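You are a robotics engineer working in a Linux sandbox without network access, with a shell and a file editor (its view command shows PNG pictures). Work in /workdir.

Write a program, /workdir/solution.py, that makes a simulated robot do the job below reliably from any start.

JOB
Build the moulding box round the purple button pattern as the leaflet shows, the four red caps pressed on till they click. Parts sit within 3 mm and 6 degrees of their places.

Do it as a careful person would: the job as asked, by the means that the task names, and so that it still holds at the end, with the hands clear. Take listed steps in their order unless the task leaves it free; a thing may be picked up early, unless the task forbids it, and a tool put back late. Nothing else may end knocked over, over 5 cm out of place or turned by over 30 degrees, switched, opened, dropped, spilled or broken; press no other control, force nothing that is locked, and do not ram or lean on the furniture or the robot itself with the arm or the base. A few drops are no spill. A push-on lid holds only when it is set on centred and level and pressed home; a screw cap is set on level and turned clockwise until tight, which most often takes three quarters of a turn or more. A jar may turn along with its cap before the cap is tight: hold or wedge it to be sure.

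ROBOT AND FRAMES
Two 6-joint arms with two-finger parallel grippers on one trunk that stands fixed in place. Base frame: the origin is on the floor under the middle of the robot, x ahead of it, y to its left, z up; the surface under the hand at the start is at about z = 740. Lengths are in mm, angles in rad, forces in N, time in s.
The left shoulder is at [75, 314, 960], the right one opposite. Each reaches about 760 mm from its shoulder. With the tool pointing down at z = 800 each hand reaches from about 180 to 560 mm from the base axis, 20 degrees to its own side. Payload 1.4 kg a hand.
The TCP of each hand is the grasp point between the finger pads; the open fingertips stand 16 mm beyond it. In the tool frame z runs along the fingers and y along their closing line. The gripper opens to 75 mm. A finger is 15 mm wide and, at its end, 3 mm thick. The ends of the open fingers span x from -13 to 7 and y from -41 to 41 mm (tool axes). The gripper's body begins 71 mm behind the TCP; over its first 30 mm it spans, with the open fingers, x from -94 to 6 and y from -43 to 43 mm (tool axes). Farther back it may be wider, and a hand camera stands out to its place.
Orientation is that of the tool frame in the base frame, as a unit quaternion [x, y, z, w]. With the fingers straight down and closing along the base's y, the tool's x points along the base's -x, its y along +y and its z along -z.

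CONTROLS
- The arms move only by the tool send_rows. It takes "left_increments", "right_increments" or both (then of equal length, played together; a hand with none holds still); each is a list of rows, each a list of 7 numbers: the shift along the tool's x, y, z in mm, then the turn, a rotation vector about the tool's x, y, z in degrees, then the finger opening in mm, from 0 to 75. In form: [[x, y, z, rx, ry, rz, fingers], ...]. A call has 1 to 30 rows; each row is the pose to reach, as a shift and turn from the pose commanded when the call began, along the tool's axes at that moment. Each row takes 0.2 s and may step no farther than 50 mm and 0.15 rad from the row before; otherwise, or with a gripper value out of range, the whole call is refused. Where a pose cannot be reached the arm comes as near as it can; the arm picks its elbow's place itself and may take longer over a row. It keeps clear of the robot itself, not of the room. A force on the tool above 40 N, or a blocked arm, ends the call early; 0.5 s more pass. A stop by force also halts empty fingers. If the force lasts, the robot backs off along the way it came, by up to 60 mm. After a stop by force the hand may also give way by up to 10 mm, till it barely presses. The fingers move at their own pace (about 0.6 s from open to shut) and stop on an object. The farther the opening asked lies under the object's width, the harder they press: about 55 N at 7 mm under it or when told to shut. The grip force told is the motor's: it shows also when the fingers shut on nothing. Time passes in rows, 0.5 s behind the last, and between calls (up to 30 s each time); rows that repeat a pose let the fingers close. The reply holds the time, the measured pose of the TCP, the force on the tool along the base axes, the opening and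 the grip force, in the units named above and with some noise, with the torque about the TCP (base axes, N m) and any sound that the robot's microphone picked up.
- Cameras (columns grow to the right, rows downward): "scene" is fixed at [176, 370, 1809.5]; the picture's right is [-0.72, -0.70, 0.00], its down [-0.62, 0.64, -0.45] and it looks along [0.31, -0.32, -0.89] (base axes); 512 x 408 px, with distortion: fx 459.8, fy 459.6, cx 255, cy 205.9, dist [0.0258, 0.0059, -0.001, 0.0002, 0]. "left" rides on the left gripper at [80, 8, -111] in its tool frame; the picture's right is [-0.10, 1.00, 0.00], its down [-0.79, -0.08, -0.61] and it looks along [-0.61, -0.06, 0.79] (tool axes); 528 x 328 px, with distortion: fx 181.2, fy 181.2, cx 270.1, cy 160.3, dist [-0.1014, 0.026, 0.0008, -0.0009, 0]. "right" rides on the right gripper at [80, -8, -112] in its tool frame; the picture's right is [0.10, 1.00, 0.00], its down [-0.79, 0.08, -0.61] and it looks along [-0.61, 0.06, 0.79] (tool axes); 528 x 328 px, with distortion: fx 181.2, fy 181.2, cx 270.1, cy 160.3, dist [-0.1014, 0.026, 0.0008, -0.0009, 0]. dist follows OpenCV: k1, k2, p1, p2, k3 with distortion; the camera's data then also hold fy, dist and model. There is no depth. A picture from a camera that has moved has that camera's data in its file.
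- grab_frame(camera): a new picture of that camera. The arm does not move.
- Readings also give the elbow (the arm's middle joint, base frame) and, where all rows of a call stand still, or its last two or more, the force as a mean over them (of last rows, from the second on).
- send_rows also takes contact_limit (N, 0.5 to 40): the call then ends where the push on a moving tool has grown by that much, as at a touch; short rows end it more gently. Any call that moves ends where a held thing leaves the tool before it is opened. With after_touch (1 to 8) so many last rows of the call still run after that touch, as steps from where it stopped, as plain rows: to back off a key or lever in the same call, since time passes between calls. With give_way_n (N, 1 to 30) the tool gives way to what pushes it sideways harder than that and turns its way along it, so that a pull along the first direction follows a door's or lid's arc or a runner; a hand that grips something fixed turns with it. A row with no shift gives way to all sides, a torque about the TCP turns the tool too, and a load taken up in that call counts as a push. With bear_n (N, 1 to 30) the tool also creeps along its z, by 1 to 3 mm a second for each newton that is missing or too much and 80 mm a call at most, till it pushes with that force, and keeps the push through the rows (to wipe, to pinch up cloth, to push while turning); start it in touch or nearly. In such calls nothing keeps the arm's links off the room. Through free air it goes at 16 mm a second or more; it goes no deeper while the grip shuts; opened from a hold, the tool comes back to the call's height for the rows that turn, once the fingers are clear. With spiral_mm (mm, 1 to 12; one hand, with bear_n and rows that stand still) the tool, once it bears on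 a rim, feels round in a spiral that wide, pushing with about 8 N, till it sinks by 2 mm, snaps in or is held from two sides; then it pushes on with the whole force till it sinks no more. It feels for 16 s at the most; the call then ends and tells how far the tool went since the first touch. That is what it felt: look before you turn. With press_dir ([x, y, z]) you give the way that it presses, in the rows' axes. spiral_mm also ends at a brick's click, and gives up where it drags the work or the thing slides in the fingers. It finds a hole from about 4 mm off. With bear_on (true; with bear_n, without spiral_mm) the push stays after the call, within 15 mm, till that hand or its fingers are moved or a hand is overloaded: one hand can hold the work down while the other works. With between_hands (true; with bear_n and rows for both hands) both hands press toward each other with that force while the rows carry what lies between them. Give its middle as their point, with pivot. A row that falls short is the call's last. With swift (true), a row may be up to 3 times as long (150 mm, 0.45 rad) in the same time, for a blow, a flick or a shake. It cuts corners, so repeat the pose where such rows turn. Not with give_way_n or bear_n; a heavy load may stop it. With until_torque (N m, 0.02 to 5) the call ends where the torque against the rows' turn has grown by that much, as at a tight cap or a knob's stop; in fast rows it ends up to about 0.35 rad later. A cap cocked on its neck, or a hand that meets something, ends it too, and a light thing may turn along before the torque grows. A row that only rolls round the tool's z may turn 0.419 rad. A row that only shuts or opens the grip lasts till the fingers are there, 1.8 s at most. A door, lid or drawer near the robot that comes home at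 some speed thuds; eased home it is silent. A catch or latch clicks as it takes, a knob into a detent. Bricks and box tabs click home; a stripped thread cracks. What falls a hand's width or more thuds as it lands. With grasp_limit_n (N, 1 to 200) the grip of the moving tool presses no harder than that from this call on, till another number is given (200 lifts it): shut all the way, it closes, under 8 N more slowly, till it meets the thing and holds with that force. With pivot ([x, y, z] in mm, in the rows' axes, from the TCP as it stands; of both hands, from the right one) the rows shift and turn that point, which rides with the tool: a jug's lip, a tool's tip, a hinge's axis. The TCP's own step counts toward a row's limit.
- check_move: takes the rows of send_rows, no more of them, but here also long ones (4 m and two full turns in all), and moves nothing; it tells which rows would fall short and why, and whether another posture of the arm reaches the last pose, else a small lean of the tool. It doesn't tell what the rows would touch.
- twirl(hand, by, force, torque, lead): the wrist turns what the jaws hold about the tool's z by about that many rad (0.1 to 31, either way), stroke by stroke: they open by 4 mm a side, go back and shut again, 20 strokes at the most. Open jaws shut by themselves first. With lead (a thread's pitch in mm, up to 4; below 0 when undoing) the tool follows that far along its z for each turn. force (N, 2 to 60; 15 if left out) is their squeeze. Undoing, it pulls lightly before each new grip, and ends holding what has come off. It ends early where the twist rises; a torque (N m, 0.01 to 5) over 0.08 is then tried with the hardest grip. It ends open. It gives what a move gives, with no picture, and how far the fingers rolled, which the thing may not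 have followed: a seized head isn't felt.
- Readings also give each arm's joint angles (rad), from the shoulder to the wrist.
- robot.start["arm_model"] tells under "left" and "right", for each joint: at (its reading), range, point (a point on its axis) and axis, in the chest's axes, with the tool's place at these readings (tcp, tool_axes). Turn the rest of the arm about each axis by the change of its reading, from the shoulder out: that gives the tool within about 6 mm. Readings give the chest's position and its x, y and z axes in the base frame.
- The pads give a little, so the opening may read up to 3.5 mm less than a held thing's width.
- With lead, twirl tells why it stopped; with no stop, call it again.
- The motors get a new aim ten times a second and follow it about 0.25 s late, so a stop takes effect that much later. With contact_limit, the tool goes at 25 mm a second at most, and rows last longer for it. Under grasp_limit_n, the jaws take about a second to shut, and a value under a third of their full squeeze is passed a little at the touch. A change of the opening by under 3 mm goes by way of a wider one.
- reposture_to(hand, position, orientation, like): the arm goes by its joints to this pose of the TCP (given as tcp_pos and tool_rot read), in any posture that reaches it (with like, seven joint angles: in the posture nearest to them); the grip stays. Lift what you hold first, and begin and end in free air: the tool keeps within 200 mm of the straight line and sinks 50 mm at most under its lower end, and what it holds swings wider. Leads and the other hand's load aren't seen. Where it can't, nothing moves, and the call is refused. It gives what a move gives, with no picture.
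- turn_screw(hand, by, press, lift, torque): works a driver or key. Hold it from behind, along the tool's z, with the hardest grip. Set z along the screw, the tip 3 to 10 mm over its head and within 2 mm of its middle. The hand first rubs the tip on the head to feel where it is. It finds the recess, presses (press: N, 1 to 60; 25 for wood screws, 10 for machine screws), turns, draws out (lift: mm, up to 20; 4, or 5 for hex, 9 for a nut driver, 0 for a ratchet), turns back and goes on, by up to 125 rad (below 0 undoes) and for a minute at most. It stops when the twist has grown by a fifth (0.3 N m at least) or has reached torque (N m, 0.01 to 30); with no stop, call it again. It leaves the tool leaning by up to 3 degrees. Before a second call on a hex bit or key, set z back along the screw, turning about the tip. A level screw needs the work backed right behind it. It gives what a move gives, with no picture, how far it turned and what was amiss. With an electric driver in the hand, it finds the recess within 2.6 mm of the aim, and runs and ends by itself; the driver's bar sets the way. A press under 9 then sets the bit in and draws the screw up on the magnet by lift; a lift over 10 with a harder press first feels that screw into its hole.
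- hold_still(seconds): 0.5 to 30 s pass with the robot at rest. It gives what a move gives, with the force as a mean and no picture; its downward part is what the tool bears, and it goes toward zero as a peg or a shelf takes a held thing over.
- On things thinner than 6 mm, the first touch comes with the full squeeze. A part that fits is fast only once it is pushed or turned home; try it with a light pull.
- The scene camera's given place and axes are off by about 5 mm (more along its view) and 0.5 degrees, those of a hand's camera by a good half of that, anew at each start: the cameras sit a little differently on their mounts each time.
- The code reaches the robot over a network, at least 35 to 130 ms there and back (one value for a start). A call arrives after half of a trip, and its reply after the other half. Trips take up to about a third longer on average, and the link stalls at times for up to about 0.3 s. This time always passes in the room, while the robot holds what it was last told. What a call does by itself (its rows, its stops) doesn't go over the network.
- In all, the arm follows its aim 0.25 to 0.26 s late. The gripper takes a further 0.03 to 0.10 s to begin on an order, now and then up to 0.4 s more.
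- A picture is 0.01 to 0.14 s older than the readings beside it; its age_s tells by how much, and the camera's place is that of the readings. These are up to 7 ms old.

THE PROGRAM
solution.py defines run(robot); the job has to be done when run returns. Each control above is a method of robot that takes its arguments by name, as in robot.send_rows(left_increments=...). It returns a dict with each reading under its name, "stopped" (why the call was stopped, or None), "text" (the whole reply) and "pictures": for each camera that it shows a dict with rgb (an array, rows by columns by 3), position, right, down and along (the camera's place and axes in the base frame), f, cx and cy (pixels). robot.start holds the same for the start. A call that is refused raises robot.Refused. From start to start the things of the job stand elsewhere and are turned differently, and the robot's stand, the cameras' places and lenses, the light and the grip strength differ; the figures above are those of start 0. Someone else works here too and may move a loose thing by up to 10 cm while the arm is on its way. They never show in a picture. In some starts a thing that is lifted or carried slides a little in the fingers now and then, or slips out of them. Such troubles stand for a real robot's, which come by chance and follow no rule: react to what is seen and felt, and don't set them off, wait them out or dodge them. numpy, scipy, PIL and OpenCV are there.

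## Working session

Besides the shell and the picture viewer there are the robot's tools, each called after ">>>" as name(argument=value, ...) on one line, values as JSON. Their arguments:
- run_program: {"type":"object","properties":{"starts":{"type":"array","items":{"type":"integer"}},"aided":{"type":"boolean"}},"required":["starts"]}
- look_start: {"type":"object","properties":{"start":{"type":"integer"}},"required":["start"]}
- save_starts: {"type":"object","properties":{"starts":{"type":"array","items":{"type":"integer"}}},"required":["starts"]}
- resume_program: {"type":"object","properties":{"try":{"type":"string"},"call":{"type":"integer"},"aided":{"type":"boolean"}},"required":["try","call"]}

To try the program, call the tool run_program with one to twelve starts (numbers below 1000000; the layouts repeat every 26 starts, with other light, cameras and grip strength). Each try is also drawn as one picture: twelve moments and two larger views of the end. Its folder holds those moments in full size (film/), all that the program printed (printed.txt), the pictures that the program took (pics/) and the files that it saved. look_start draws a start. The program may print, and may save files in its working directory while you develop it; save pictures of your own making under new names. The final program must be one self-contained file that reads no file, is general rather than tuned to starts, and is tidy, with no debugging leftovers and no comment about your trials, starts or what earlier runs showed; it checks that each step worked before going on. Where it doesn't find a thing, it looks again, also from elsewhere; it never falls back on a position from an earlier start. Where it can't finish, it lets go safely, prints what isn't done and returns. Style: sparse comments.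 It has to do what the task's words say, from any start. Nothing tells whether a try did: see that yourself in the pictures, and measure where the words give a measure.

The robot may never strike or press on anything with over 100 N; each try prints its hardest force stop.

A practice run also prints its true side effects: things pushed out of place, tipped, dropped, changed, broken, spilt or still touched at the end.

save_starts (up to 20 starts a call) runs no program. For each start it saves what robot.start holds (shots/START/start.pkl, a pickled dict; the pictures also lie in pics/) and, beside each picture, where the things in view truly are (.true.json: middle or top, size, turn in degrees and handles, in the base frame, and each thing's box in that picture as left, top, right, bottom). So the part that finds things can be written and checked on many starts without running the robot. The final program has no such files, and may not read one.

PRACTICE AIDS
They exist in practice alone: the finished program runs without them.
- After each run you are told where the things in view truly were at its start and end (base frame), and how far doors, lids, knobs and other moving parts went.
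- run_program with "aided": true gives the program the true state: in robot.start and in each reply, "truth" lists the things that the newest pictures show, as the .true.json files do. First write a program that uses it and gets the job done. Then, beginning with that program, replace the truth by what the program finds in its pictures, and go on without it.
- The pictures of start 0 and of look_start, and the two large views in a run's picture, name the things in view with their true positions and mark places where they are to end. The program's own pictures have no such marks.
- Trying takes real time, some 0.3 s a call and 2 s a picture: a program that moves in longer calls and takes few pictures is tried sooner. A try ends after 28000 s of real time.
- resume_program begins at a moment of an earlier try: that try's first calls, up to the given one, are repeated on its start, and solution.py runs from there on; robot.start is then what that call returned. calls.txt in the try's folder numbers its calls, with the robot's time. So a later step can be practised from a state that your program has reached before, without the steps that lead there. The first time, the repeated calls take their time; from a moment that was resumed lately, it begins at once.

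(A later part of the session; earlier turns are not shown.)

```bash
cd /workdir; cat src/8_plan.py
```

```text
# ---------------------------------------------------------------- planning

BULK = np.array([(0, 0, 0), (-94, 0, -65), (95, 0, -100), (-41, -85, -166), (-41, 85, -166), (-125, 0, -166)], float)
CHEST = (885, 930), (183, 130)  # at two heights, how far ahead of the robot's middle the hand must stay


def rocked(tools, pivots, ways, slants=1.0):
    """Each tool pose raised, turned across and about its closing line and twisted, in each way: ways x poses."""
    closing = tools[..., :3, 1]
    rises, rolls, pitches, twists = (np.reshape(column, (-1,) + (1,) * closing.ndim) for column in np.transpose(ways))
    vectors = np.radians(rolls * slants * unit(np.cross(Z, closing)) + pitches * closing)
    R = Rotation.from_rotvec((twists * Z + 0 * closing).reshape(-1, 3), True) * Rotation.from_rotvec(vectors.reshape(-1, 3))
    R = R.as_matrix().reshape(vectors.shape + (3,))
    motions = np.zeros(vectors.shape[:-1] + (4, 4))
    motions[..., :3, :3], motions[..., 3, 3] = R, 1
    motions[..., :3, 3] = pivots - (R @ pivots[..., None])[..., 0] + rises * Z
    return motions @ tools


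def reach_cost(arm, tools, rise, leniency=0.0, fussy=0.3, slope=0.45):
    """What speaks against these tool poses and those just above them; infinite out of reach."""
    cost = np.full(tools.shape[:-2], np.inf)
    usable = (tools[..., 2, 2] < -0.3) & (np.abs(tools[..., 2, 1]) < slope)
    low = tools[usable]
    high = low.copy()
    high[:, 2, 3] += np.broadcast_to(rise, usable.shape)[usable]
    q = arm.rough_joints(low)
    slack = np.minimum(arm.kin.slack(q), arm.kin.slack(arm.rough_joints(high)) + 0.02) + leniency
    cost[usable] = np.where(slack > 0.08, (np.maximum(0.22 - slack, 0) / 0.07) ** 2, np.inf) + 3 * (1 + low[:, 2, 2])
    cost[usable] += fussy * (np.maximum(1.15 - q[:, 2], 0) / 0.25) ** 2
    bulk = placed(inverse(arm.calibration.stand) @ low, BULK)
    ahead = (bulk[..., 0] - np.interp(bulk[..., 2], *CHEST)).min(1)
    cost[usable] += np.where(ahead > 0, np.maximum(15 - ahead, 0) / 6, np.inf)
    for pose, penalty in arm.barred:
        near = np.linalg.norm(placed(low, BULK) - apply(pose, BULK), axis=-1).max(1) < 45
        cost[usable] += np.where(near, penalty, 0)
    return cost


def tightness(room):
    return np.where(room > 0, 2.5 * np.exp(-np.abs(room) / 1.5), np.inf)


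def room_cost(arm, tools, opening, ground, leniency=0.0):
    hand, needed = hand_points(round(opening))
    rooms = []
    for some in np.array_split(tools, 1 + len(tools) // 100):
        points = placed(some, hand)
        near_robot = (apply(inverse(arm.calibration.stand), points)[..., 0] < 130) & (points[..., 2] < 50)
        rooms.append((np.where(near_robot, -9, ground.clearance(points)) - needed).min(-1))
    return tightness(np.concatenate(rooms) + leniency)


def sight_line(arm):
    return PINCH + (arm.mount[:3, 3] - PINCH) * np.linspace(0.15, 0.75, 12)[:, None]


def sight_cost(arm, tools, ground):
    """What speaks against poses at which something stands between the camera and the fingertips."""
    return 3 * np.clip(1 - ground.clearance(placed(tools, sight_line(arm))).min(-1) / 8, 0, 1.5)


def cheapest(arm, tools, cost, openings, ground, leniency=0.0):
    """Of several tool poses for each grasp (ways x grasps), the best one that has room, and its cost."""
    tools, cost = tools.reshape(-1, len(openings), 4, 4), cost.reshape(-1, len(openings))
    finite = np.isfinite(cost)
    tried = finite & (cost.argsort(0).argsort(0) < 2000 // max(finite.any(0).sum(), 1) + 3)
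    total = np.full(cost.shape, np.inf)
    for opening in np.unique(openings):
        some = tried & (openings == opening)
        total[some] = cost[some] + room_cost(arm, tools[some], opening, ground, leniency)
    total[tried] += sight_cost(arm, tools[tried], ground)
    return tools[total.argmin(0), np.arange(len(openings))], total.min(0)


def takings(arm, part, ground, twists=(0,)):
    """For each grasp, the tool pose that takes the part where it lies, and the cost.

    With a twist the jaws, wide open, stand across the part at that angle and turn it as they shut.
    """
    kind = part.kind
    grasps, widths, costs, slants = kind.grasps
    tools = (part.pose @ kind.spins[:None if kind.round else 1])[:, None] @ grasps
    ways = np.array(list(itertools.product([0], [0] if kind.round else np.linspace(-1, 1, 9), [0], twists)))
    tools = rocked(tools, tools[..., :3, :3] @ PINCH + tools[..., :3, 3], ways, slants[:, None])
    shares, twisted = np.abs(ways.T[[1, 3], :, None, None])
    aslant = (shares * slants) ** 2 * 3 / np.maximum(slants, 8) ** 2 + shares * slants / 8 + twisted / 15
    cost = reach_cost(arm, tools, 25) + aslant + 4 * tools[..., 2, 1] ** 2 + costs
    if any(twists):
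        cost[..., np.abs(grasps[:, 0, 1]) > 0.5] = np.inf
        return cheapest(arm, tools, cost, 0 * widths + 75, Ground([part.body()], ground))
    return cheapest(arm, tools, cost, widths + 7, ground)


def seatings(arm, kind, seat, grasps, widths, ground, leniency=0.0):
    """For each grasp, the tool pose at which the part is let go in its seat, and the cost."""
    ways, costs = kind.lets * [1.0, 1, 1, 0], kind.lets[:, 3, None, None]
    ways[:, 0] += np.abs(kind.points[:, 1]).max() * np.sin(np.radians(np.hypot(ways[:, 1], ways[:, 2])))
    tools = rocked((seat @ kind.spins)[:, None] @ grasps, seat[:3, 3], ways)
    cost = reach_cost(arm, tools, (kind.entry + 5 - kind.lets[:, 0])[:, None, None], leniency / 30, 1.0)
    return cheapest(arm, tools, 1.5 * cost + costs, widths + 4, ground, leniency)


def set_downs(kind, ground):
    """Poses in which a part can be left to wait, their costs, and for each the poses that it then counts as."""
    spots = np.array(list(itertools.product(range(-170, 101, 15), range(-340, 341, 15), [0])))
    around = np.array([turn(Z, a) @ X * r for a in range(0, 360, 12) for r in np.linspace(0, kind.radius + 12, 9)])
    near, far = (ground.height.ravel()[ground.cells(spots[:, None] + around * s)] for s in (1, 1 + 45 / kind.radius))
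    taken = (np.abs(near) > 0.5).mean(1)
    free, crowding, chosen = taken == taken.min(), (far > 10).mean(1) + 20 * taken, []
    for i in np.argsort(crowding + RNG.random(len(spots)) / 50):
        if free[i] and all(norm(spots[i] - spots[k]) > 55 for k in chosen):
            chosen.append(i)
    flat = Ground([Body(Shape([box((-99, 99), (-99, 99), (TABLE, 0), "board")]))])
    rests = [(np.eye(4), {"pin": 4, "short wall": 6, "notched wall": 6}.get(kind.name, 0))]
    if kind.round:
        lying = angle(settled(kind, frame(R=turn(Y, -90)) @ frame(-kind.middle), flat)[:3, 2], Z)
        tilts = [(-lying, 2)] + [(-14, 1.5), (14, 1.5)] * (kind.name != "pin")
        rests += [(dropped(kind, frame(R=turn(Y, tilt)), flat), cost) for tilt, cost in tilts]
    elif kind.name in RACKS:
        rests += [(dropped(kind, frame(R=turn(X, tilt)) @ frame(-kind.middle), flat), 9) for tilt in (-90, 90)]
    options = []
    for i in chosen[:20]:
        upright = len(options) + np.arange(24)
        for (pose, cost), yaw in itertools.product(rests, range(0, 360, 15)):
            alike = upright if kind.round and pose[2, 2] > 0.9 else np.full(24, len(options))
            options.append((frame(spots[i], turn(Z, yaw)) @ pose, cost + 6 * crowding[i], alike))
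    for (x, half), y, yaw in itertools.product(RAILS, range(-90, 91, 15), (-90, 90)) if kind.name in RACKS else ():
        pose, overlap = frame((x, RACK_Y + y, 0), turn(Z, yaw)), half + kind.points[:, 0].max() - abs(y)
        if overlap > 20 and ground.lift(apply(pose, kind.points * [1.1, 0, 1])) < 0.5:
            options.append((pose, abs(y) / 60, np.full(24, len(options))))
    return tuple(map(np.array, zip(*options)))


def clear_of(kind, pose, points):
    return (kind.shape.clearance(apply(inverse(pose), points), 9) > 7).all()


def meetings(arm):
    """Tool poses, high over the near side of the bench, in which an arm can hold a part out to the other."""
    inward = -1 if arm.side == "left" else 1
    choices = itertools.product((390, 450), range(0, 121, 20), range(15, 61, 15), range(-180, 180, 15))
    return arm.calibration.stand @ np.array([frame((x, 0, 950), tool_down(inward * azimuth, lean, roll))
                                             for x, azimuth, lean, roll in choices])


def hands_apart(tools, openings, other_opening):
    """The room between a hand at the origin and others, while each comes in or draws back along its fingers."""
    shape = Shape(finger_solids(other_opening) + [PALM] + WRIST.solids)
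    rooms = []
    for tool, opening in zip(tools, openings):
        points = apply(tool, hand_points(round(opening))[0][::3])
        rooms.append(shape.clearance(np.vstack([points, points - 30 * tool[:3, 2], points + 30 * Z]), 20).min())
    return np.array(rooms)


class Route:
    """The cheapest way to bring a part to its seat, with set-downs for a new grasp or the other arm if need be.

    With no seat, any set-down that keeps clear of the given points will do. With regrasp, a set-down comes first.
    A wall that has fallen flat can't be stood up by one hand, so it is passed to the other in the air.
    """

    HOP, DEAR = 6.0, 20.0

    def __init__(self, arms, part, ground, seat=None, keep_clear=np.zeros((0, 3)), regrasp=False):
        self.arms, self.part, self.kind, self.ground = arms, part, part.kind, ground
        self.seat, self.keep_clear, self.regrasp = seat, keep_clear, regrasp
        grasps, widths = self.kind.grasps[:2]
        self.direct = np.array([np.inf * widths if seat is None else seatings(arm, self.kind, seat, grasps, widths, ground)[1]
                                for arm in arms])

    def stops(self):
        """The set-down poses, the cost of going on from each, and the cost of going on with each arm and grasp."""
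        kind, (grasps, widths, grip_costs, _) = self.kind, self.kind.grasps
        poses, base, alike = set_downs(kind, self.ground)
        table = np.full((len(self.arms), len(poses), len(grasps)), np.inf, np.float32)
        hands = [hand_points(round(width + 7)) for width in widths]
        for up in np.unique(poses[:, 2].round(3), axis=0):
            floor = tightness(np.array([(points @ (up @ g)[:3] + up @ g[:, 3] - needed).min()
                                        for g, (points, needed) in zip(grasps, hands)]))
            rows, columns = np.flatnonzero((poses[:, 2].round(3) == up).all(1)), np.flatnonzero(np.isfinite(floor))
            for (k, arm), some in itertools.product(enumerate(self.arms), np.array_split(rows, 8)):
                table[k][np.ix_(some, columns)] = reach_cost(arm, poses[some, None] @ grasps[columns], 25) + floor[columns]
        if self.seat is None:
            onward = np.where([clear_of(kind, pose, self.keep_clear) for pose in poses], base, np.inf)
            return poses, onward, (table + onward[:, None]).min(1)
        via = np.inf
        for _ in range(3):
            onward = (table + (np.minimum(self.direct, via) + grip_costs)[:, None]).min((0, 2))[alike].min(1) + base + self.HOP
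            via = (table + onward[:, None]).min(1)
        return poses, onward, via if self.regrasp else np.minimum(self.direct, via)

    def first_grasp(self, ground=None):
        """(cost, arm, tool pose, index of the grasp) with which to begin."""
        fallen = self.kind.name in RACKS and self.part.pose[2, 2] < 0.7
        tools, costs = map(np.array, zip(*[takings(arm, self.part, ground or self.ground) for arm in self.arms]))
        if self.kind.name == "bridge" and (costs + self.direct).min() > 5 or fallen and costs.min() > 9:
            for k, arm in enumerate(self.arms):
                others, twisted = takings(arm, self.part, ground or self.ground, (-40, -20, 20, 40))
                tools[k][twisted < costs[k]], costs[k] = others[twisted < costs[k]], np.minimum(costs[k], twisted)
        total = costs + self.direct
        if self.regrasp or total.min() > costs.min() + self.HOP + 2:
            total = costs + self.stops[2]
        for k, grasp in np.transpose(np.unravel_index(np.argsort(costs, None)[:6 * fallen], costs.shape)):
            if costs[k, grasp] + self.DEAR < total.min():
                passed = self.handover(self.arms[k], *(column[grasp] for column in self.kind.grasps[:2]))[0]
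                total[k, grasp] = min(total[k, grasp], costs[k, grasp] + passed)
        k, grasp = np.unravel_index(total.argmin(), total.shape)
        return total[k, grasp], self.arms[k], tools[k, grasp], grasp

    def release(self, arm, grasp, width):
        """(cost, tool pose, whether that is the seat) for the part as it is held."""
        best = (np.inf, self.part.pose @ grasp, False)
        if self.seat is not None and not self.regrasp:
            tools, costs = seatings(arm, self.kind, self.seat, grasp[None], np.array([width]), self.ground, 1.0)
            best = (costs[0], tools[0], True) if np.isfinite(costs[0]) else best
        if best[0] > self.HOP + 4:
            poses, onward, _ = self.stops
            spins = heading(grasp[:3, 1]) + np.array([-90, 90]) if self.kind.round else [0]
            tools = np.concatenate([poses @ frame(R=turn(Z, -spin)) @ grasp for spin in spins])
            cost = reach_cost(arm, tools, 25, 0.03) + np.tile(onward, len(spins))
            some = np.argsort(cost)[:300]
            cost = cost[some] + room_cost(arm, tools[some], width + 7, self.ground, 1.0)
            if cost.min() < best[0] - 2:
                best = (cost.min(), tools[some[cost.argmin()]], False)
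        return best

    def handover(self, giver, grasp, width):
        """(cost, the giver's tool pose, index of the other arm's grasp) for passing on the part as it is held."""
        k, (grasps, widths, grip_costs, _) = int(giver is self.arms[0]), self.kind.grasps
        others, onward = inverse(grasp) @ grasps, self.stops[2][k] + 2 * grip_costs
        usable = np.flatnonzero(np.isfinite(onward) & (others[:, 2, 2] < 0.55))
        room = hands_apart(others[usable], widths[usable] + 20, width + 12)
        usable, room = usable[room > 5], room[room > 5]
        tools = meetings(giver)
        cost = reach_cost(giver, tools, 0, slope=1)
        tools, cost = tools[cost < 5], cost[cost < 5]
        if not len(usable) or not len(tools):
            return np.inf, None, None
        takers = tools[:, None] @ others[usable]
        facing = np.sign(apply(self.arms[k].calibration.stand, self.arms[k].kin.base)[1] - tools[0, 1, 3])
        cost = cost[:, None] + reach_cost(self.arms[k], takers, 0, slope=1) + onward[usable] + (20 - room) / 5
        cost[(takers[..., 1, 2] * facing > -0.15) | (tools[:, None, 1, 2] * facing < 0.15)] = np.inf
        i, j = np.unravel_index(cost.argmin(), cost.shape)
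        return cost[i, j] + 2 * self.HOP, tools[i], usable[j]


def next_route(arms, bench, parts, seat):
    """The route to take next: that of a part astray on the base, of one for the seat, or of another that is in its way."""
    for part in bench.standing():
        if part.seat is None and (np.abs(part.middle[:2]) < (85, 100)).all():
            route = Route(arms, part, bench.ground(part), seat if part in parts else None, regrasp=True)
            if np.isfinite(route.first_grasp()[0]):
                return route
    options = []
    for part in parts:
        route = Route(arms, part, bench.ground(part), seat)
        options.append((route.first_grasp()[0], len(options), route))
    for _, _, route in options[:] if min(options)[0] > 9 else ():
        part = route.part
        near = [p for p in bench.standing(part) if p.seat is None and norm(p.middle - part.middle) < 130 + p.kind.radius]
        near = sorted(near, key=lambda p: norm(p.middle - part.middle) - p.kind.radius)[:4]
        for group in [*itertools.combinations(near, 1), *itertools.combinations(near[:3], 2)]:
            if Route.HOP * len(group) + 2 > min(options)[0]:
                break
            cost, arm, tool, grasp = route.first_grasp(bench.ground(part, *group))
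            cost += Route.HOP * len(group)
            if cost < min(options)[0]:
                hand = apply(tool, np.vstack([hand_points(round(part.kind.grasps.widths[grasp] + 10))[0], sight_line(arm)]))
                if not any(clear_of(other.kind, other.pose, hand) for other in group):
                    asides = [Route(arms, other, bench.ground(other), None, hand) for other in group]
                    costs = [aside.first_grasp()[0] for aside in asides]
                    options.append((cost + sum(costs) / 2, len(options), asides[np.argmin(costs)]))
    return min(options)[2] if np.isfinite(min(options)[0]) else None
```

```bash
cd /workdir; cat src/9_job.py
```

```text
# ---------------------------------------------------------------- the job

STEPS = ([("pattern", frame((0, 0, POCKET), turn(Z, -90)))]
         + [("cone", frame((x, y, PLATE))) for x, y in PEGS]
         + [("notched wall", frame((x, 0, PLATE), turn(Z, 90))) for x in (52, -52)]
         + [("short wall", frame((0, y, PLATE))) for y in (-68, 68)]
         + [("cap", frame((x, y, POST))) for x, y in POSTS]
         + [("bridge", frame((0, 0, PLATE + NOTCH - 4.6))), ("pin", frame((0, 0, POCKET + 16)))])
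# Where to feel for a seat: mm along and across the camera's line of sight, and degrees about the vertical.
PECKS = {True: [(0, 0, 0), (0, 0, 0), (1.5, 0, 0), (-1.5, 0, 0), (0, 1.2, 0), (0, -1.2, 0)],
         False: [(0, 0, 0), (0, 0.8, 0), (0, -0.8, 0), (0, 0, 0.9), (0, 0, -0.9), (1.7, 0, 0), (-1.7, 0, 0)]}


def tolerances(shift, degrees):
    return np.r_[np.ones(3) * shift, np.ones(3) * np.radians(degrees)]


def squeezed(kind, in_hand, grasp):
    """The part's pose in the tool's frame once the jaws have centred and aligned it."""
    axis = unit(in_hand[1, :3] * [1, 1, 0]) if kind.round else grasp[:3, 1]
    centre = apply(in_hand @ grasp, PINCH)
    return pivoted(centre, np.r_[0, -centre[1], 0, rotvec(swing(in_hand[:3, :3] @ axis, Y))]) @ in_hand


def gripped(kind, in_hand, width):
    """Whether jaws so wide can hold the part in this pose: they reach it, and the hand isn't in it."""
    pads = np.array([(x, s * (width / 2 - 1), z) for s in (-1, 1) for z in range(-21, 16, 3) for x in range(-15, 6, 2)
                     if x > 0.93 * z - 20.5])
    reached = kind.shape.clearance(apply(inverse(in_hand), pads), 9).reshape(2, -1).min(1)
    return reached.max() < 1 and kind.shape.clearance(apply(inverse(in_hand), hand_points(round(width + 6))[0]), 9).min() > -1


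def misfit(kind, pose, seat):
    """How far a part is from its seat: sideways and upward in mm, and in degrees."""
    offset = apply(pose, kind.middle) - apply(seat, kind.middle)
    turned = min(norm(gap(pose, seat @ spin)[3:]) for spin in kind.spins)
    return np.array([norm(offset[:2]), offset[2], angle(pose[:3, 2], Z) if kind.round else math.degrees(turned)])


def apart(a, b, points):
    """How far the points lie from each other at most under two poses."""
    return np.linalg.norm(apply(a, points) - apply(b, points), axis=1).max()


class Job(Cell):
    def roomy(self, arm, tool, width, ground, extras):
        """The widest of these openings at which the fingers have room."""
        openings = [min(width + extra, 75) for extra in extras]
        return next((w for w in openings if room_cost(arm, tool[None], w, ground)[0] < 1), openings[-1])

    def gauge(self, arm, picture):
        """Measure how the held part sits between the jaws, and whether it has slid in them."""
        kind, tool, R = arm.held.kind, picture.tool, twice(picture.tool[:3, :3])
        body, firm = Body(kind.shape, tool @ arm.anchor, True), 0.4 if kind.round else 0.8
        view = (picture, [body], self.bench.bodies() + picture.robot[:1])

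        def fit(shift, degrees, sinking=0.0, *searches):
            down = np.r_[tool[2, :3] * [1, 0, 1] * sinking, 0, 0, 0]
            spread = spread_of((shift, 0.25, shift), (firm, degrees, firm)) + np.outer(down, down)
            return Fit([view], apply(tool, PINCH), R @ spread @ R.T, (3, 2, 2), searches)

        best = fit(0.7, 0.6)
        note('gauge', best.quality, best.support, best.count, deg(best.nudge))  #dbg
        if best.support < 0.85:
            slid = max(fit(1.5, 5, 4, NARROW), fit(5, 14, 8, WIDE, NARROW), key=lambda f: f.support)
            note('  wide', slid.quality, slid.support, slid.count, deg(slid.nudge))  #dbg
            in_hand = inverse(tool) @ slid.motion @ body.pose
            clear = slid.support > max(best.support + 0.1, 0.65) and slid.quality > 0.55
            if clear and gripped(kind, in_hand, arm.held_width) and slid.refutes(best):
                note('SLID', deg(slid.nudge))  #dbg
                best, arm.anchor = slid, in_hand
        if best.quality > 0.55:
            arm.in_hand = inverse(tool) @ best.motion @ body.pose
        keep(picture, arm, self.bench)  #dbg

    def fetch(self, route):
        """Take the route's part. The arm that holds it, or None if things have turned out to lie otherwise."""
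        part, kind, bench = route.part, route.kind, self.bench
        cost, arm, planned, index = route.first_grasp()
        (grasp, width, _, slant), expected = (column[index] for column in kind.grasps), part.pose
        twisted = not kind.round and abs(planned[:3, 1] @ np.cross((expected @ grasp)[:3, 1], Z)) > 0.25
        opening = 75 if twisted else self.roomy(arm, planned, width, route.ground, (18, 14, 10, 7))
        tips = apply(planned, hand_points(round(opening))[0])[:, 2].min()
        rise = max(apply(expected, kind.points)[:, 2].max() - tips + 14, 20)
        note('FETCH', kind.name, arm.side, cost, part.middle, 'lean', angle(planned[:3, 2], -Z), 'opening', opening, 'rise', rise)  #dbg
        if not self.move(arm, shifted(planned, rise * Z), opening):
            arm.barred.append((planned, 30))
            return None
        picture = self.look(arm)
        if picture.fitted:
            bench.review(picture)
        if not part.sure or not bench.locate(part, picture):
            arm.barred.append((planned, 2))
            part.sure = False
            return None

        def aim():
            return part.pose @ inverse(expected) @ planned if apart(part.pose, expected, kind.points) < 6 else None

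        tool, tolerance, off = aim(), tolerances(1.5, 2.5) if slant > 5 else tolerances(1.1, 1.5), np.inf
        if tool is None:
            return None
        arm.settle(shifted(tool, rise * Z), PINCH, tolerances((2.5, 2.5, 6), 4), tries=2)
        for _ in range(3 * arm.lower(tool, -2.5, pace=6)):
            arm.settle(tool, PINCH, tolerance, tries=6)
            tool = aim() if bench.locate(part, self.look(arm), 1.5) else None
            off = np.inf if tool is None else np.abs(arm.errors(tool, PINCH, tolerance)[0]).max()
            if off < 1.3 or tool is None:
                break
        if off < 2.5:
            arm.rest(0)
            arm.send([arm.command])
        note('shut', off, arm.opening, width)  #dbg
        if not arm.grips(width):
            arm.barred.append((planned, 4))
            part.sure = False
            arm.rest(opening)
            arm.follow(arm.column(arm.tool(), rise))
            return None
        arm.held, arm.held_width = part, width
        arm.in_hand = squeezed(kind, inverse(arm.tool()) @ part.pose, grasp)
        bench.parts.remove(part)
        picture = self.look(arm, touching=True)
        arm.in_hand = arm.anchor = squeezed(kind, inverse(picture.tool) @ part.pose, grasp)
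        self.gauge(arm, picture)
        arm.follow(arm.column(arm.tool(), 30))
        self.gauge(arm, self.look(arm))
        return arm

    def hand_over(self, giver, tool, index):
        """Hold the part out for the other arm to take with one of its grasps. The arm that then holds it."""
        taker, part, kind = self.other(giver), giver.held, giver.held.kind
        grasp, width = kind.grasps.poses[index], kind.grasps.widths[index]
        note('HANDOVER', giver.side, width)  #dbg
        self.move(giver, tool)
        giver.rest()
        picture = self.look(giver)
        self.gauge(giver, picture)
        offered, off = Part(kind, picture.tool @ giver.in_hand), np.inf
        if taker.travel(offered.pose @ grasp @ frame(-60 * Z), self.bench.ground(), width + 20):
            for back, searches in ((25, (NARROW,)), (0, ()), (0, ())):
                picture = self.look(taker)
                others = self.bench.bodies() + picture.robot + giver.bodies()[:1]
                fit = self.bench.measure(offered, [(picture, others)], spread_of(2, 1), searches)
                goal = offered.pose @ grasp @ frame(-back * Z)
                note('  offered', fit.quality, fit.count, deg(fit.nudge))  #dbg
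                if norm(gap(goal, taker.tool())[:3]) > 8 and not taker.slide(goal):
                    break
                off = taker.settle(goal, PINCH, tolerances(1.2, 2), tries=5) + back
        if off < 3:
            taker.rest(0)
            taker.send([taker.command])
        note('shut', off, taker.opening, width)  #dbg
        holder, other = (taker, giver) if taker.grips(width) else (giver, taker)
        if holder is taker:
            taker.in_hand = taker.anchor = squeezed(kind, inverse(taker.tool()) @ offered.pose, grasp)
            taker.held, taker.held_width, giver.held = part, width, None
        else:
            giver.barred.append((tool, 6))
        other.rest(other.opening + 12 if holder is taker else width + 20)
        other.slide(other.tool() @ frame(-50 * Z))
        self.park(other)
        holder.synced = False
        self.gauge(holder, self.look(holder))
        return holder

    def align(self, arm, goal, above, tolerance):
        """Hover with the held part where the shoulder will bring it to a pose. False if it can't get near."""
        for _ in range(4):
            self.gauge(arm, self.look(arm, True))
            tool, foot = goal @ inverse(arm.in_hand), arm.in_hand[:3, 3]
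            error = arm.errors(tool, foot, tolerance, above)[0]
            note('ALIGN', deg(error * tolerance))  #dbg
            if np.abs(error).max() < 1.3:
                break
            if arm.settle(tool, foot, tolerance, above) > 8:
                return False
        return True

    def feel(self, arm, mouth):
        """How far the held part is off a pose, sideways and below it, while it may be touching."""
        arm.rest()
        picture = self.look(arm, True, True)
        self.gauge(arm, picture)
        off = gap(picture.tool @ arm.in_hand, mouth)
        note('FEEL', deg(off), 'read', gap(arm.tool() @ arm.in_hand, mouth)[:3])  #dbg
        return norm(off[:2]), -off[2]

    def press_on(self, arm, mouth):
        """Press a cap till it clicks. Without a click, a light pull tells whether it is fast."""
        for force in range(8, 25, 4):
            if not arm.snapped:
                arm.press(arm.in_hand[:3, 3], [force - 3, force])
        arm.rest()
        if not arm.snapped:
            arm.follow(arm.column(arm.tool(), 9), gently=True)
        return arm.snapped or self.feel(arm, mouth)[1] > 4

    def sink(self, arm, goal):
        """Let a part that has entered its seat down as far as the goal."""
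        arm.lower(goal @ inverse(arm.in_hand), 3)
        for _ in range(3):
            if self.feel(arm, goal)[1] > -2:
                break
            arm.wiggle(arm.in_hand[:3, 3], 8)

    def insert(self, arm, goal, depth):
        """Let the held part into an opening that begins so far above the goal. False if it didn't go in."""
        kind, mouth, planned = arm.held.kind, shifted(goal, depth * Z), arm.in_hand
        tolerance = tolerances((0.35, 0.35, 4.5), (2.5, 2.5, 20) if kind.round else (1.5, 1.5, 0.3))
        along = unit((goal @ inverse(planned) @ arm.mount - goal)[:3, 3] * [1, 1, 0])
        arm.snapped = False
        for a, b, twist in PECKS[kind.round]:
            if apart(inverse(arm.in_hand), inverse(planned), BULK) > 14:
                return False
            aim = nudged(mouth, np.r_[a * along + b * np.cross(Z, along), math.radians(twist) * Z])
            arm.lower(shifted(aim, 7 * Z) @ inverse(arm.in_hand))
            if not self.align(arm, aim, 7, tolerance):
                break
            foot = arm.in_hand[:3, 3]
            arm.plunge(foot, apply(arm.tool(), foot)[2] - mouth[2, 3] + min(depth, 7) + 1)
            note('PECK', a, b, twist, 'read', gap(arm.tool() @ arm.in_hand, mouth)[:3])  #dbg
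            if mouth[2, 3] - apply(arm.tool(), foot)[2] < min(depth - 0.5, 5.5):
                arm.wiggle(foot, 6)
            aside, sunk = self.feel(arm, mouth)
            if arm.snapped or aside < 3.5 and sunk > min(depth - 1.5, 3.8):
                if depth > 8:
                    self.sink(arm, goal)
                if kind.name != "cap" or self.press_on(arm, mouth):
                    return True
            arm.follow(arm.column(arm.tool(), 15 + max(sunk, 0)), gently=True)
        arm.barred.append((goal @ inverse(planned), 5))
        return False

    def set_down(self, arm, goal):
        self.align(arm, shifted(goal, 10 * Z), 4, tolerances((1, 1, 4), (1.5, 1.5, 5)))
        arm.lower(goal @ inverse(arm.in_hand), 2)

    def let_go(self, arm):
        part, tool = arm.held, arm.tool()
        opening = self.roomy(arm, tool, arm.held_width, self.bench.ground(), (14, 10, 7, 5))
        part.put(tool @ arm.in_hand)
        arm.held = None
        self.bench.parts.append(part)
        arm.rest(opening)
        arm.follow(arm.column(arm.tool(), 40), gently=True)

    def deliver(self, arm, route):
        """Bring the held part to its seat, or to where it is to wait."""
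        part, kind = route.part, route.kind
        for attempt in itertools.count():
            cost, tool, final = route.release(arm, inverse(arm.in_hand), arm.held_width)
            if cost > Route.DEAR and kind.name in RACKS and attempt < 4:
                passed, *meeting = route.handover(arm, inverse(arm.in_hand), arm.held_width)
                if passed < cost:
                    arm = self.hand_over(arm, *meeting)
                    continue
            goal = tool @ arm.in_hand
            rim = route.seat[2, 3] + kind.entry if final else -np.inf if racked(kind, goal) is None else RAIL
            depth = max(rim - apply(goal, kind.points)[:, 2].min(), 0)
            note('DELIVER', final, goal[:3, 3], 'tilt', angle(goal[:3, 2], Z), 'lean', angle(tool[:3, 2], -Z), 'depth', depth)  #dbg
            planned = arm.in_hand
            arrived = self.move(arm, shifted(tool, (depth + 18) * Z))
            self.gauge(arm, self.look(arm, final))
            if not arrived:
                arm.barred.append((tool, 30))
            if attempt < 6 and (not arrived or apart(inverse(arm.in_hand), inverse(planned), BULK) > 14):
                continue
            if depth == 0 or attempt > 6:
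                self.set_down(arm, goal)
                break
            if self.insert(arm, goal, depth):
                break
            if final and apart(inverse(arm.in_hand), inverse(planned), BULK) < 14:
                route = Route(self.arms, part, route.ground, route.seat, regrasp=True)
        self.let_go(arm)
        if final:
            self.check(arm, part, route.seat)
        else:
            part.pose = settled(kind, part.pose, self.bench.ground(part))
            part.sure = self.bench.locate(part, self.look(arm))

    def check(self, arm, part, seat):
        """Count the part as seated if the hand's camera shows it so."""
        kind, bench, released = part.kind, self.bench, part.pose
        nominal = min((seat @ spin for spin in kind.spins), key=lambda T: norm(gap(T, released)[3:]))
        pictures = [self.look(arm, True)]
        for second in (False, True):
            sightings, options = [bench.sighting(part, picture) for picture in pictures], []
            for start, searches in ((nominal, ()), (nominal, (NARROW,)), (released, (NARROW,))):
                part.pose = start
                fit = bench.measure(part, sightings, spread_of((1, 1, 3), 3), searches)
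                options.append((fit.quality + fit.support + 0.12 * (not searches), len(options), part.pose, fit))
            part.pose, fit = max(options)[2:]
            bench.read_relief(part, pictures[-1])
            off = misfit(kind, part.pose, seat)
            note('CHECK', kind.name, fit.quality, fit.support, fit.count, off, deg(fit.nudge), np.array([o[0] for o in options]))  #dbg
            good = (np.abs(off) < (2.3, 2.0, 5 if kind.round else 3.5)).all()
            if good and fit.quality > 0.55 and fit.support > 0.5 or arm.snapped and kind.name == "cap":
                part.seat, part.pose = seat, part.pose if good else nominal
                return
            if not second:
                pictures += filter(None, [self.view(arm, apply(seat, kind.middle), 200, part, unlike=pictures)])
        note('UNSEATED')  #dbg
        if fit.quality > 0.6:
            part.sightings, part.sure = sightings, True

    def loose(self, name):
        """The loose parts of a kind, looked for afresh if none is known."""
        parts = [part for part in self.bench.parts if part.kind.name == name and part.seat is None]
        if any(part.pose is None for part in self.bench.parts):
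            self.bench.discover([self.overview()])
        if all(part.pose is None for part in parts):
            self.search(parts[0])
        if all(part.pose is None for part in parts):
            raise Trouble(f"no loose {name} was found")
        return [part for part in parts if part.pose is not None]

    def recover(self):
        """Find the part that has slipped out of the fingers."""
        for arm in self.arms:
            if arm.held:
                part, place, arm.held = Part(arm.held.kind), apply(arm.tool(), PINCH), None
                note('DROPPED', part.kind.name, place)  #dbg
                self.bench.parts.append(part)
                arm.follow(arm.column(arm.tool(), 40))
                self.search(part, place)

    def filled(self, seat):
        return any(part.seat is seat for part in self.bench.parts)

    def fill(self, name, seat):
        for arm in self.arms:
            arm.barred.clear()
        for _ in range(18):
            parts = self.loose(name)
            route = next_route(self.arms, self.bench, parts, seat)
            try:
                if route is None:
                    note('NO ROUTE', parts[0].middle)  #dbg
                    for part in parts:
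                        self.study(part)
                elif not route.part.sure:
                    self.study(route.part)
                elif arm := self.fetch(route):
                    self.deliver(arm, route)
            except Dropped:
                self.recover()
            if self.filled(seat):
                return
        raise Trouble(f"the {name} would not go into its place")

    def inspect(self):
        """Look at the finished box from both sides; what shows out of its place no longer counts as seated."""
        pictures = list(filter(None, [self.view(arm, (0, 0, 45), 230, width=75) for arm in self.arms]))
        for part in self.bench.standing() if pictures else ():
            fit = self.bench.measure(part, [self.bench.sighting(part, p) for p in pictures], spread_of((1, 1, 1.5), 2))
            off = misfit(part.kind, part.pose, part.seat)
            pro, con = sum(self.bench.shows(picture, part) for picture in pictures)
            note('INSPECT', part.kind.name, fit.quality, fit.count, off, pro, con)  #dbg
            shifted_since = fit.quality > 0.6 and fit.count > 30 and (np.abs(off) > (4.5, 3.5, 12)).any()
            if shifted_since or con > 0.6 and con > 3 * pro:
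                part.seat = None

    def build(self):
        self.orient()
        self.survey()
        for name, seat in STEPS:
            note('=====', name); checkpoint(self)  #dbg
            self.fill(name, seat)
        self.inspect()

    def leave(self):
        """Put down what is still held, and take both hands out of the way."""
        for arm in self.arms:
            if arm.held:
                try:
                    self.deliver(arm, Route(self.arms, arm.held, self.bench.ground()))
                except Dropped:
                    arm.held = None
        for arm in self.arms if self.scene_pose is not None else ():
            self.park(arm)


@logged  #dbg
def run(robot):
    job = Job(robot)
    for stage in (job.build, job.leave):
        try:
            stage()
        except Exception as error:
            note(traceback.format_exc())  #dbg
            print("Stopped:", error)
    missing = [name for name, seat in STEPS if not job.filled(seat)]
    print("Not done: " + ", ".join(missing) if missing else "The moulding box is built.")
```

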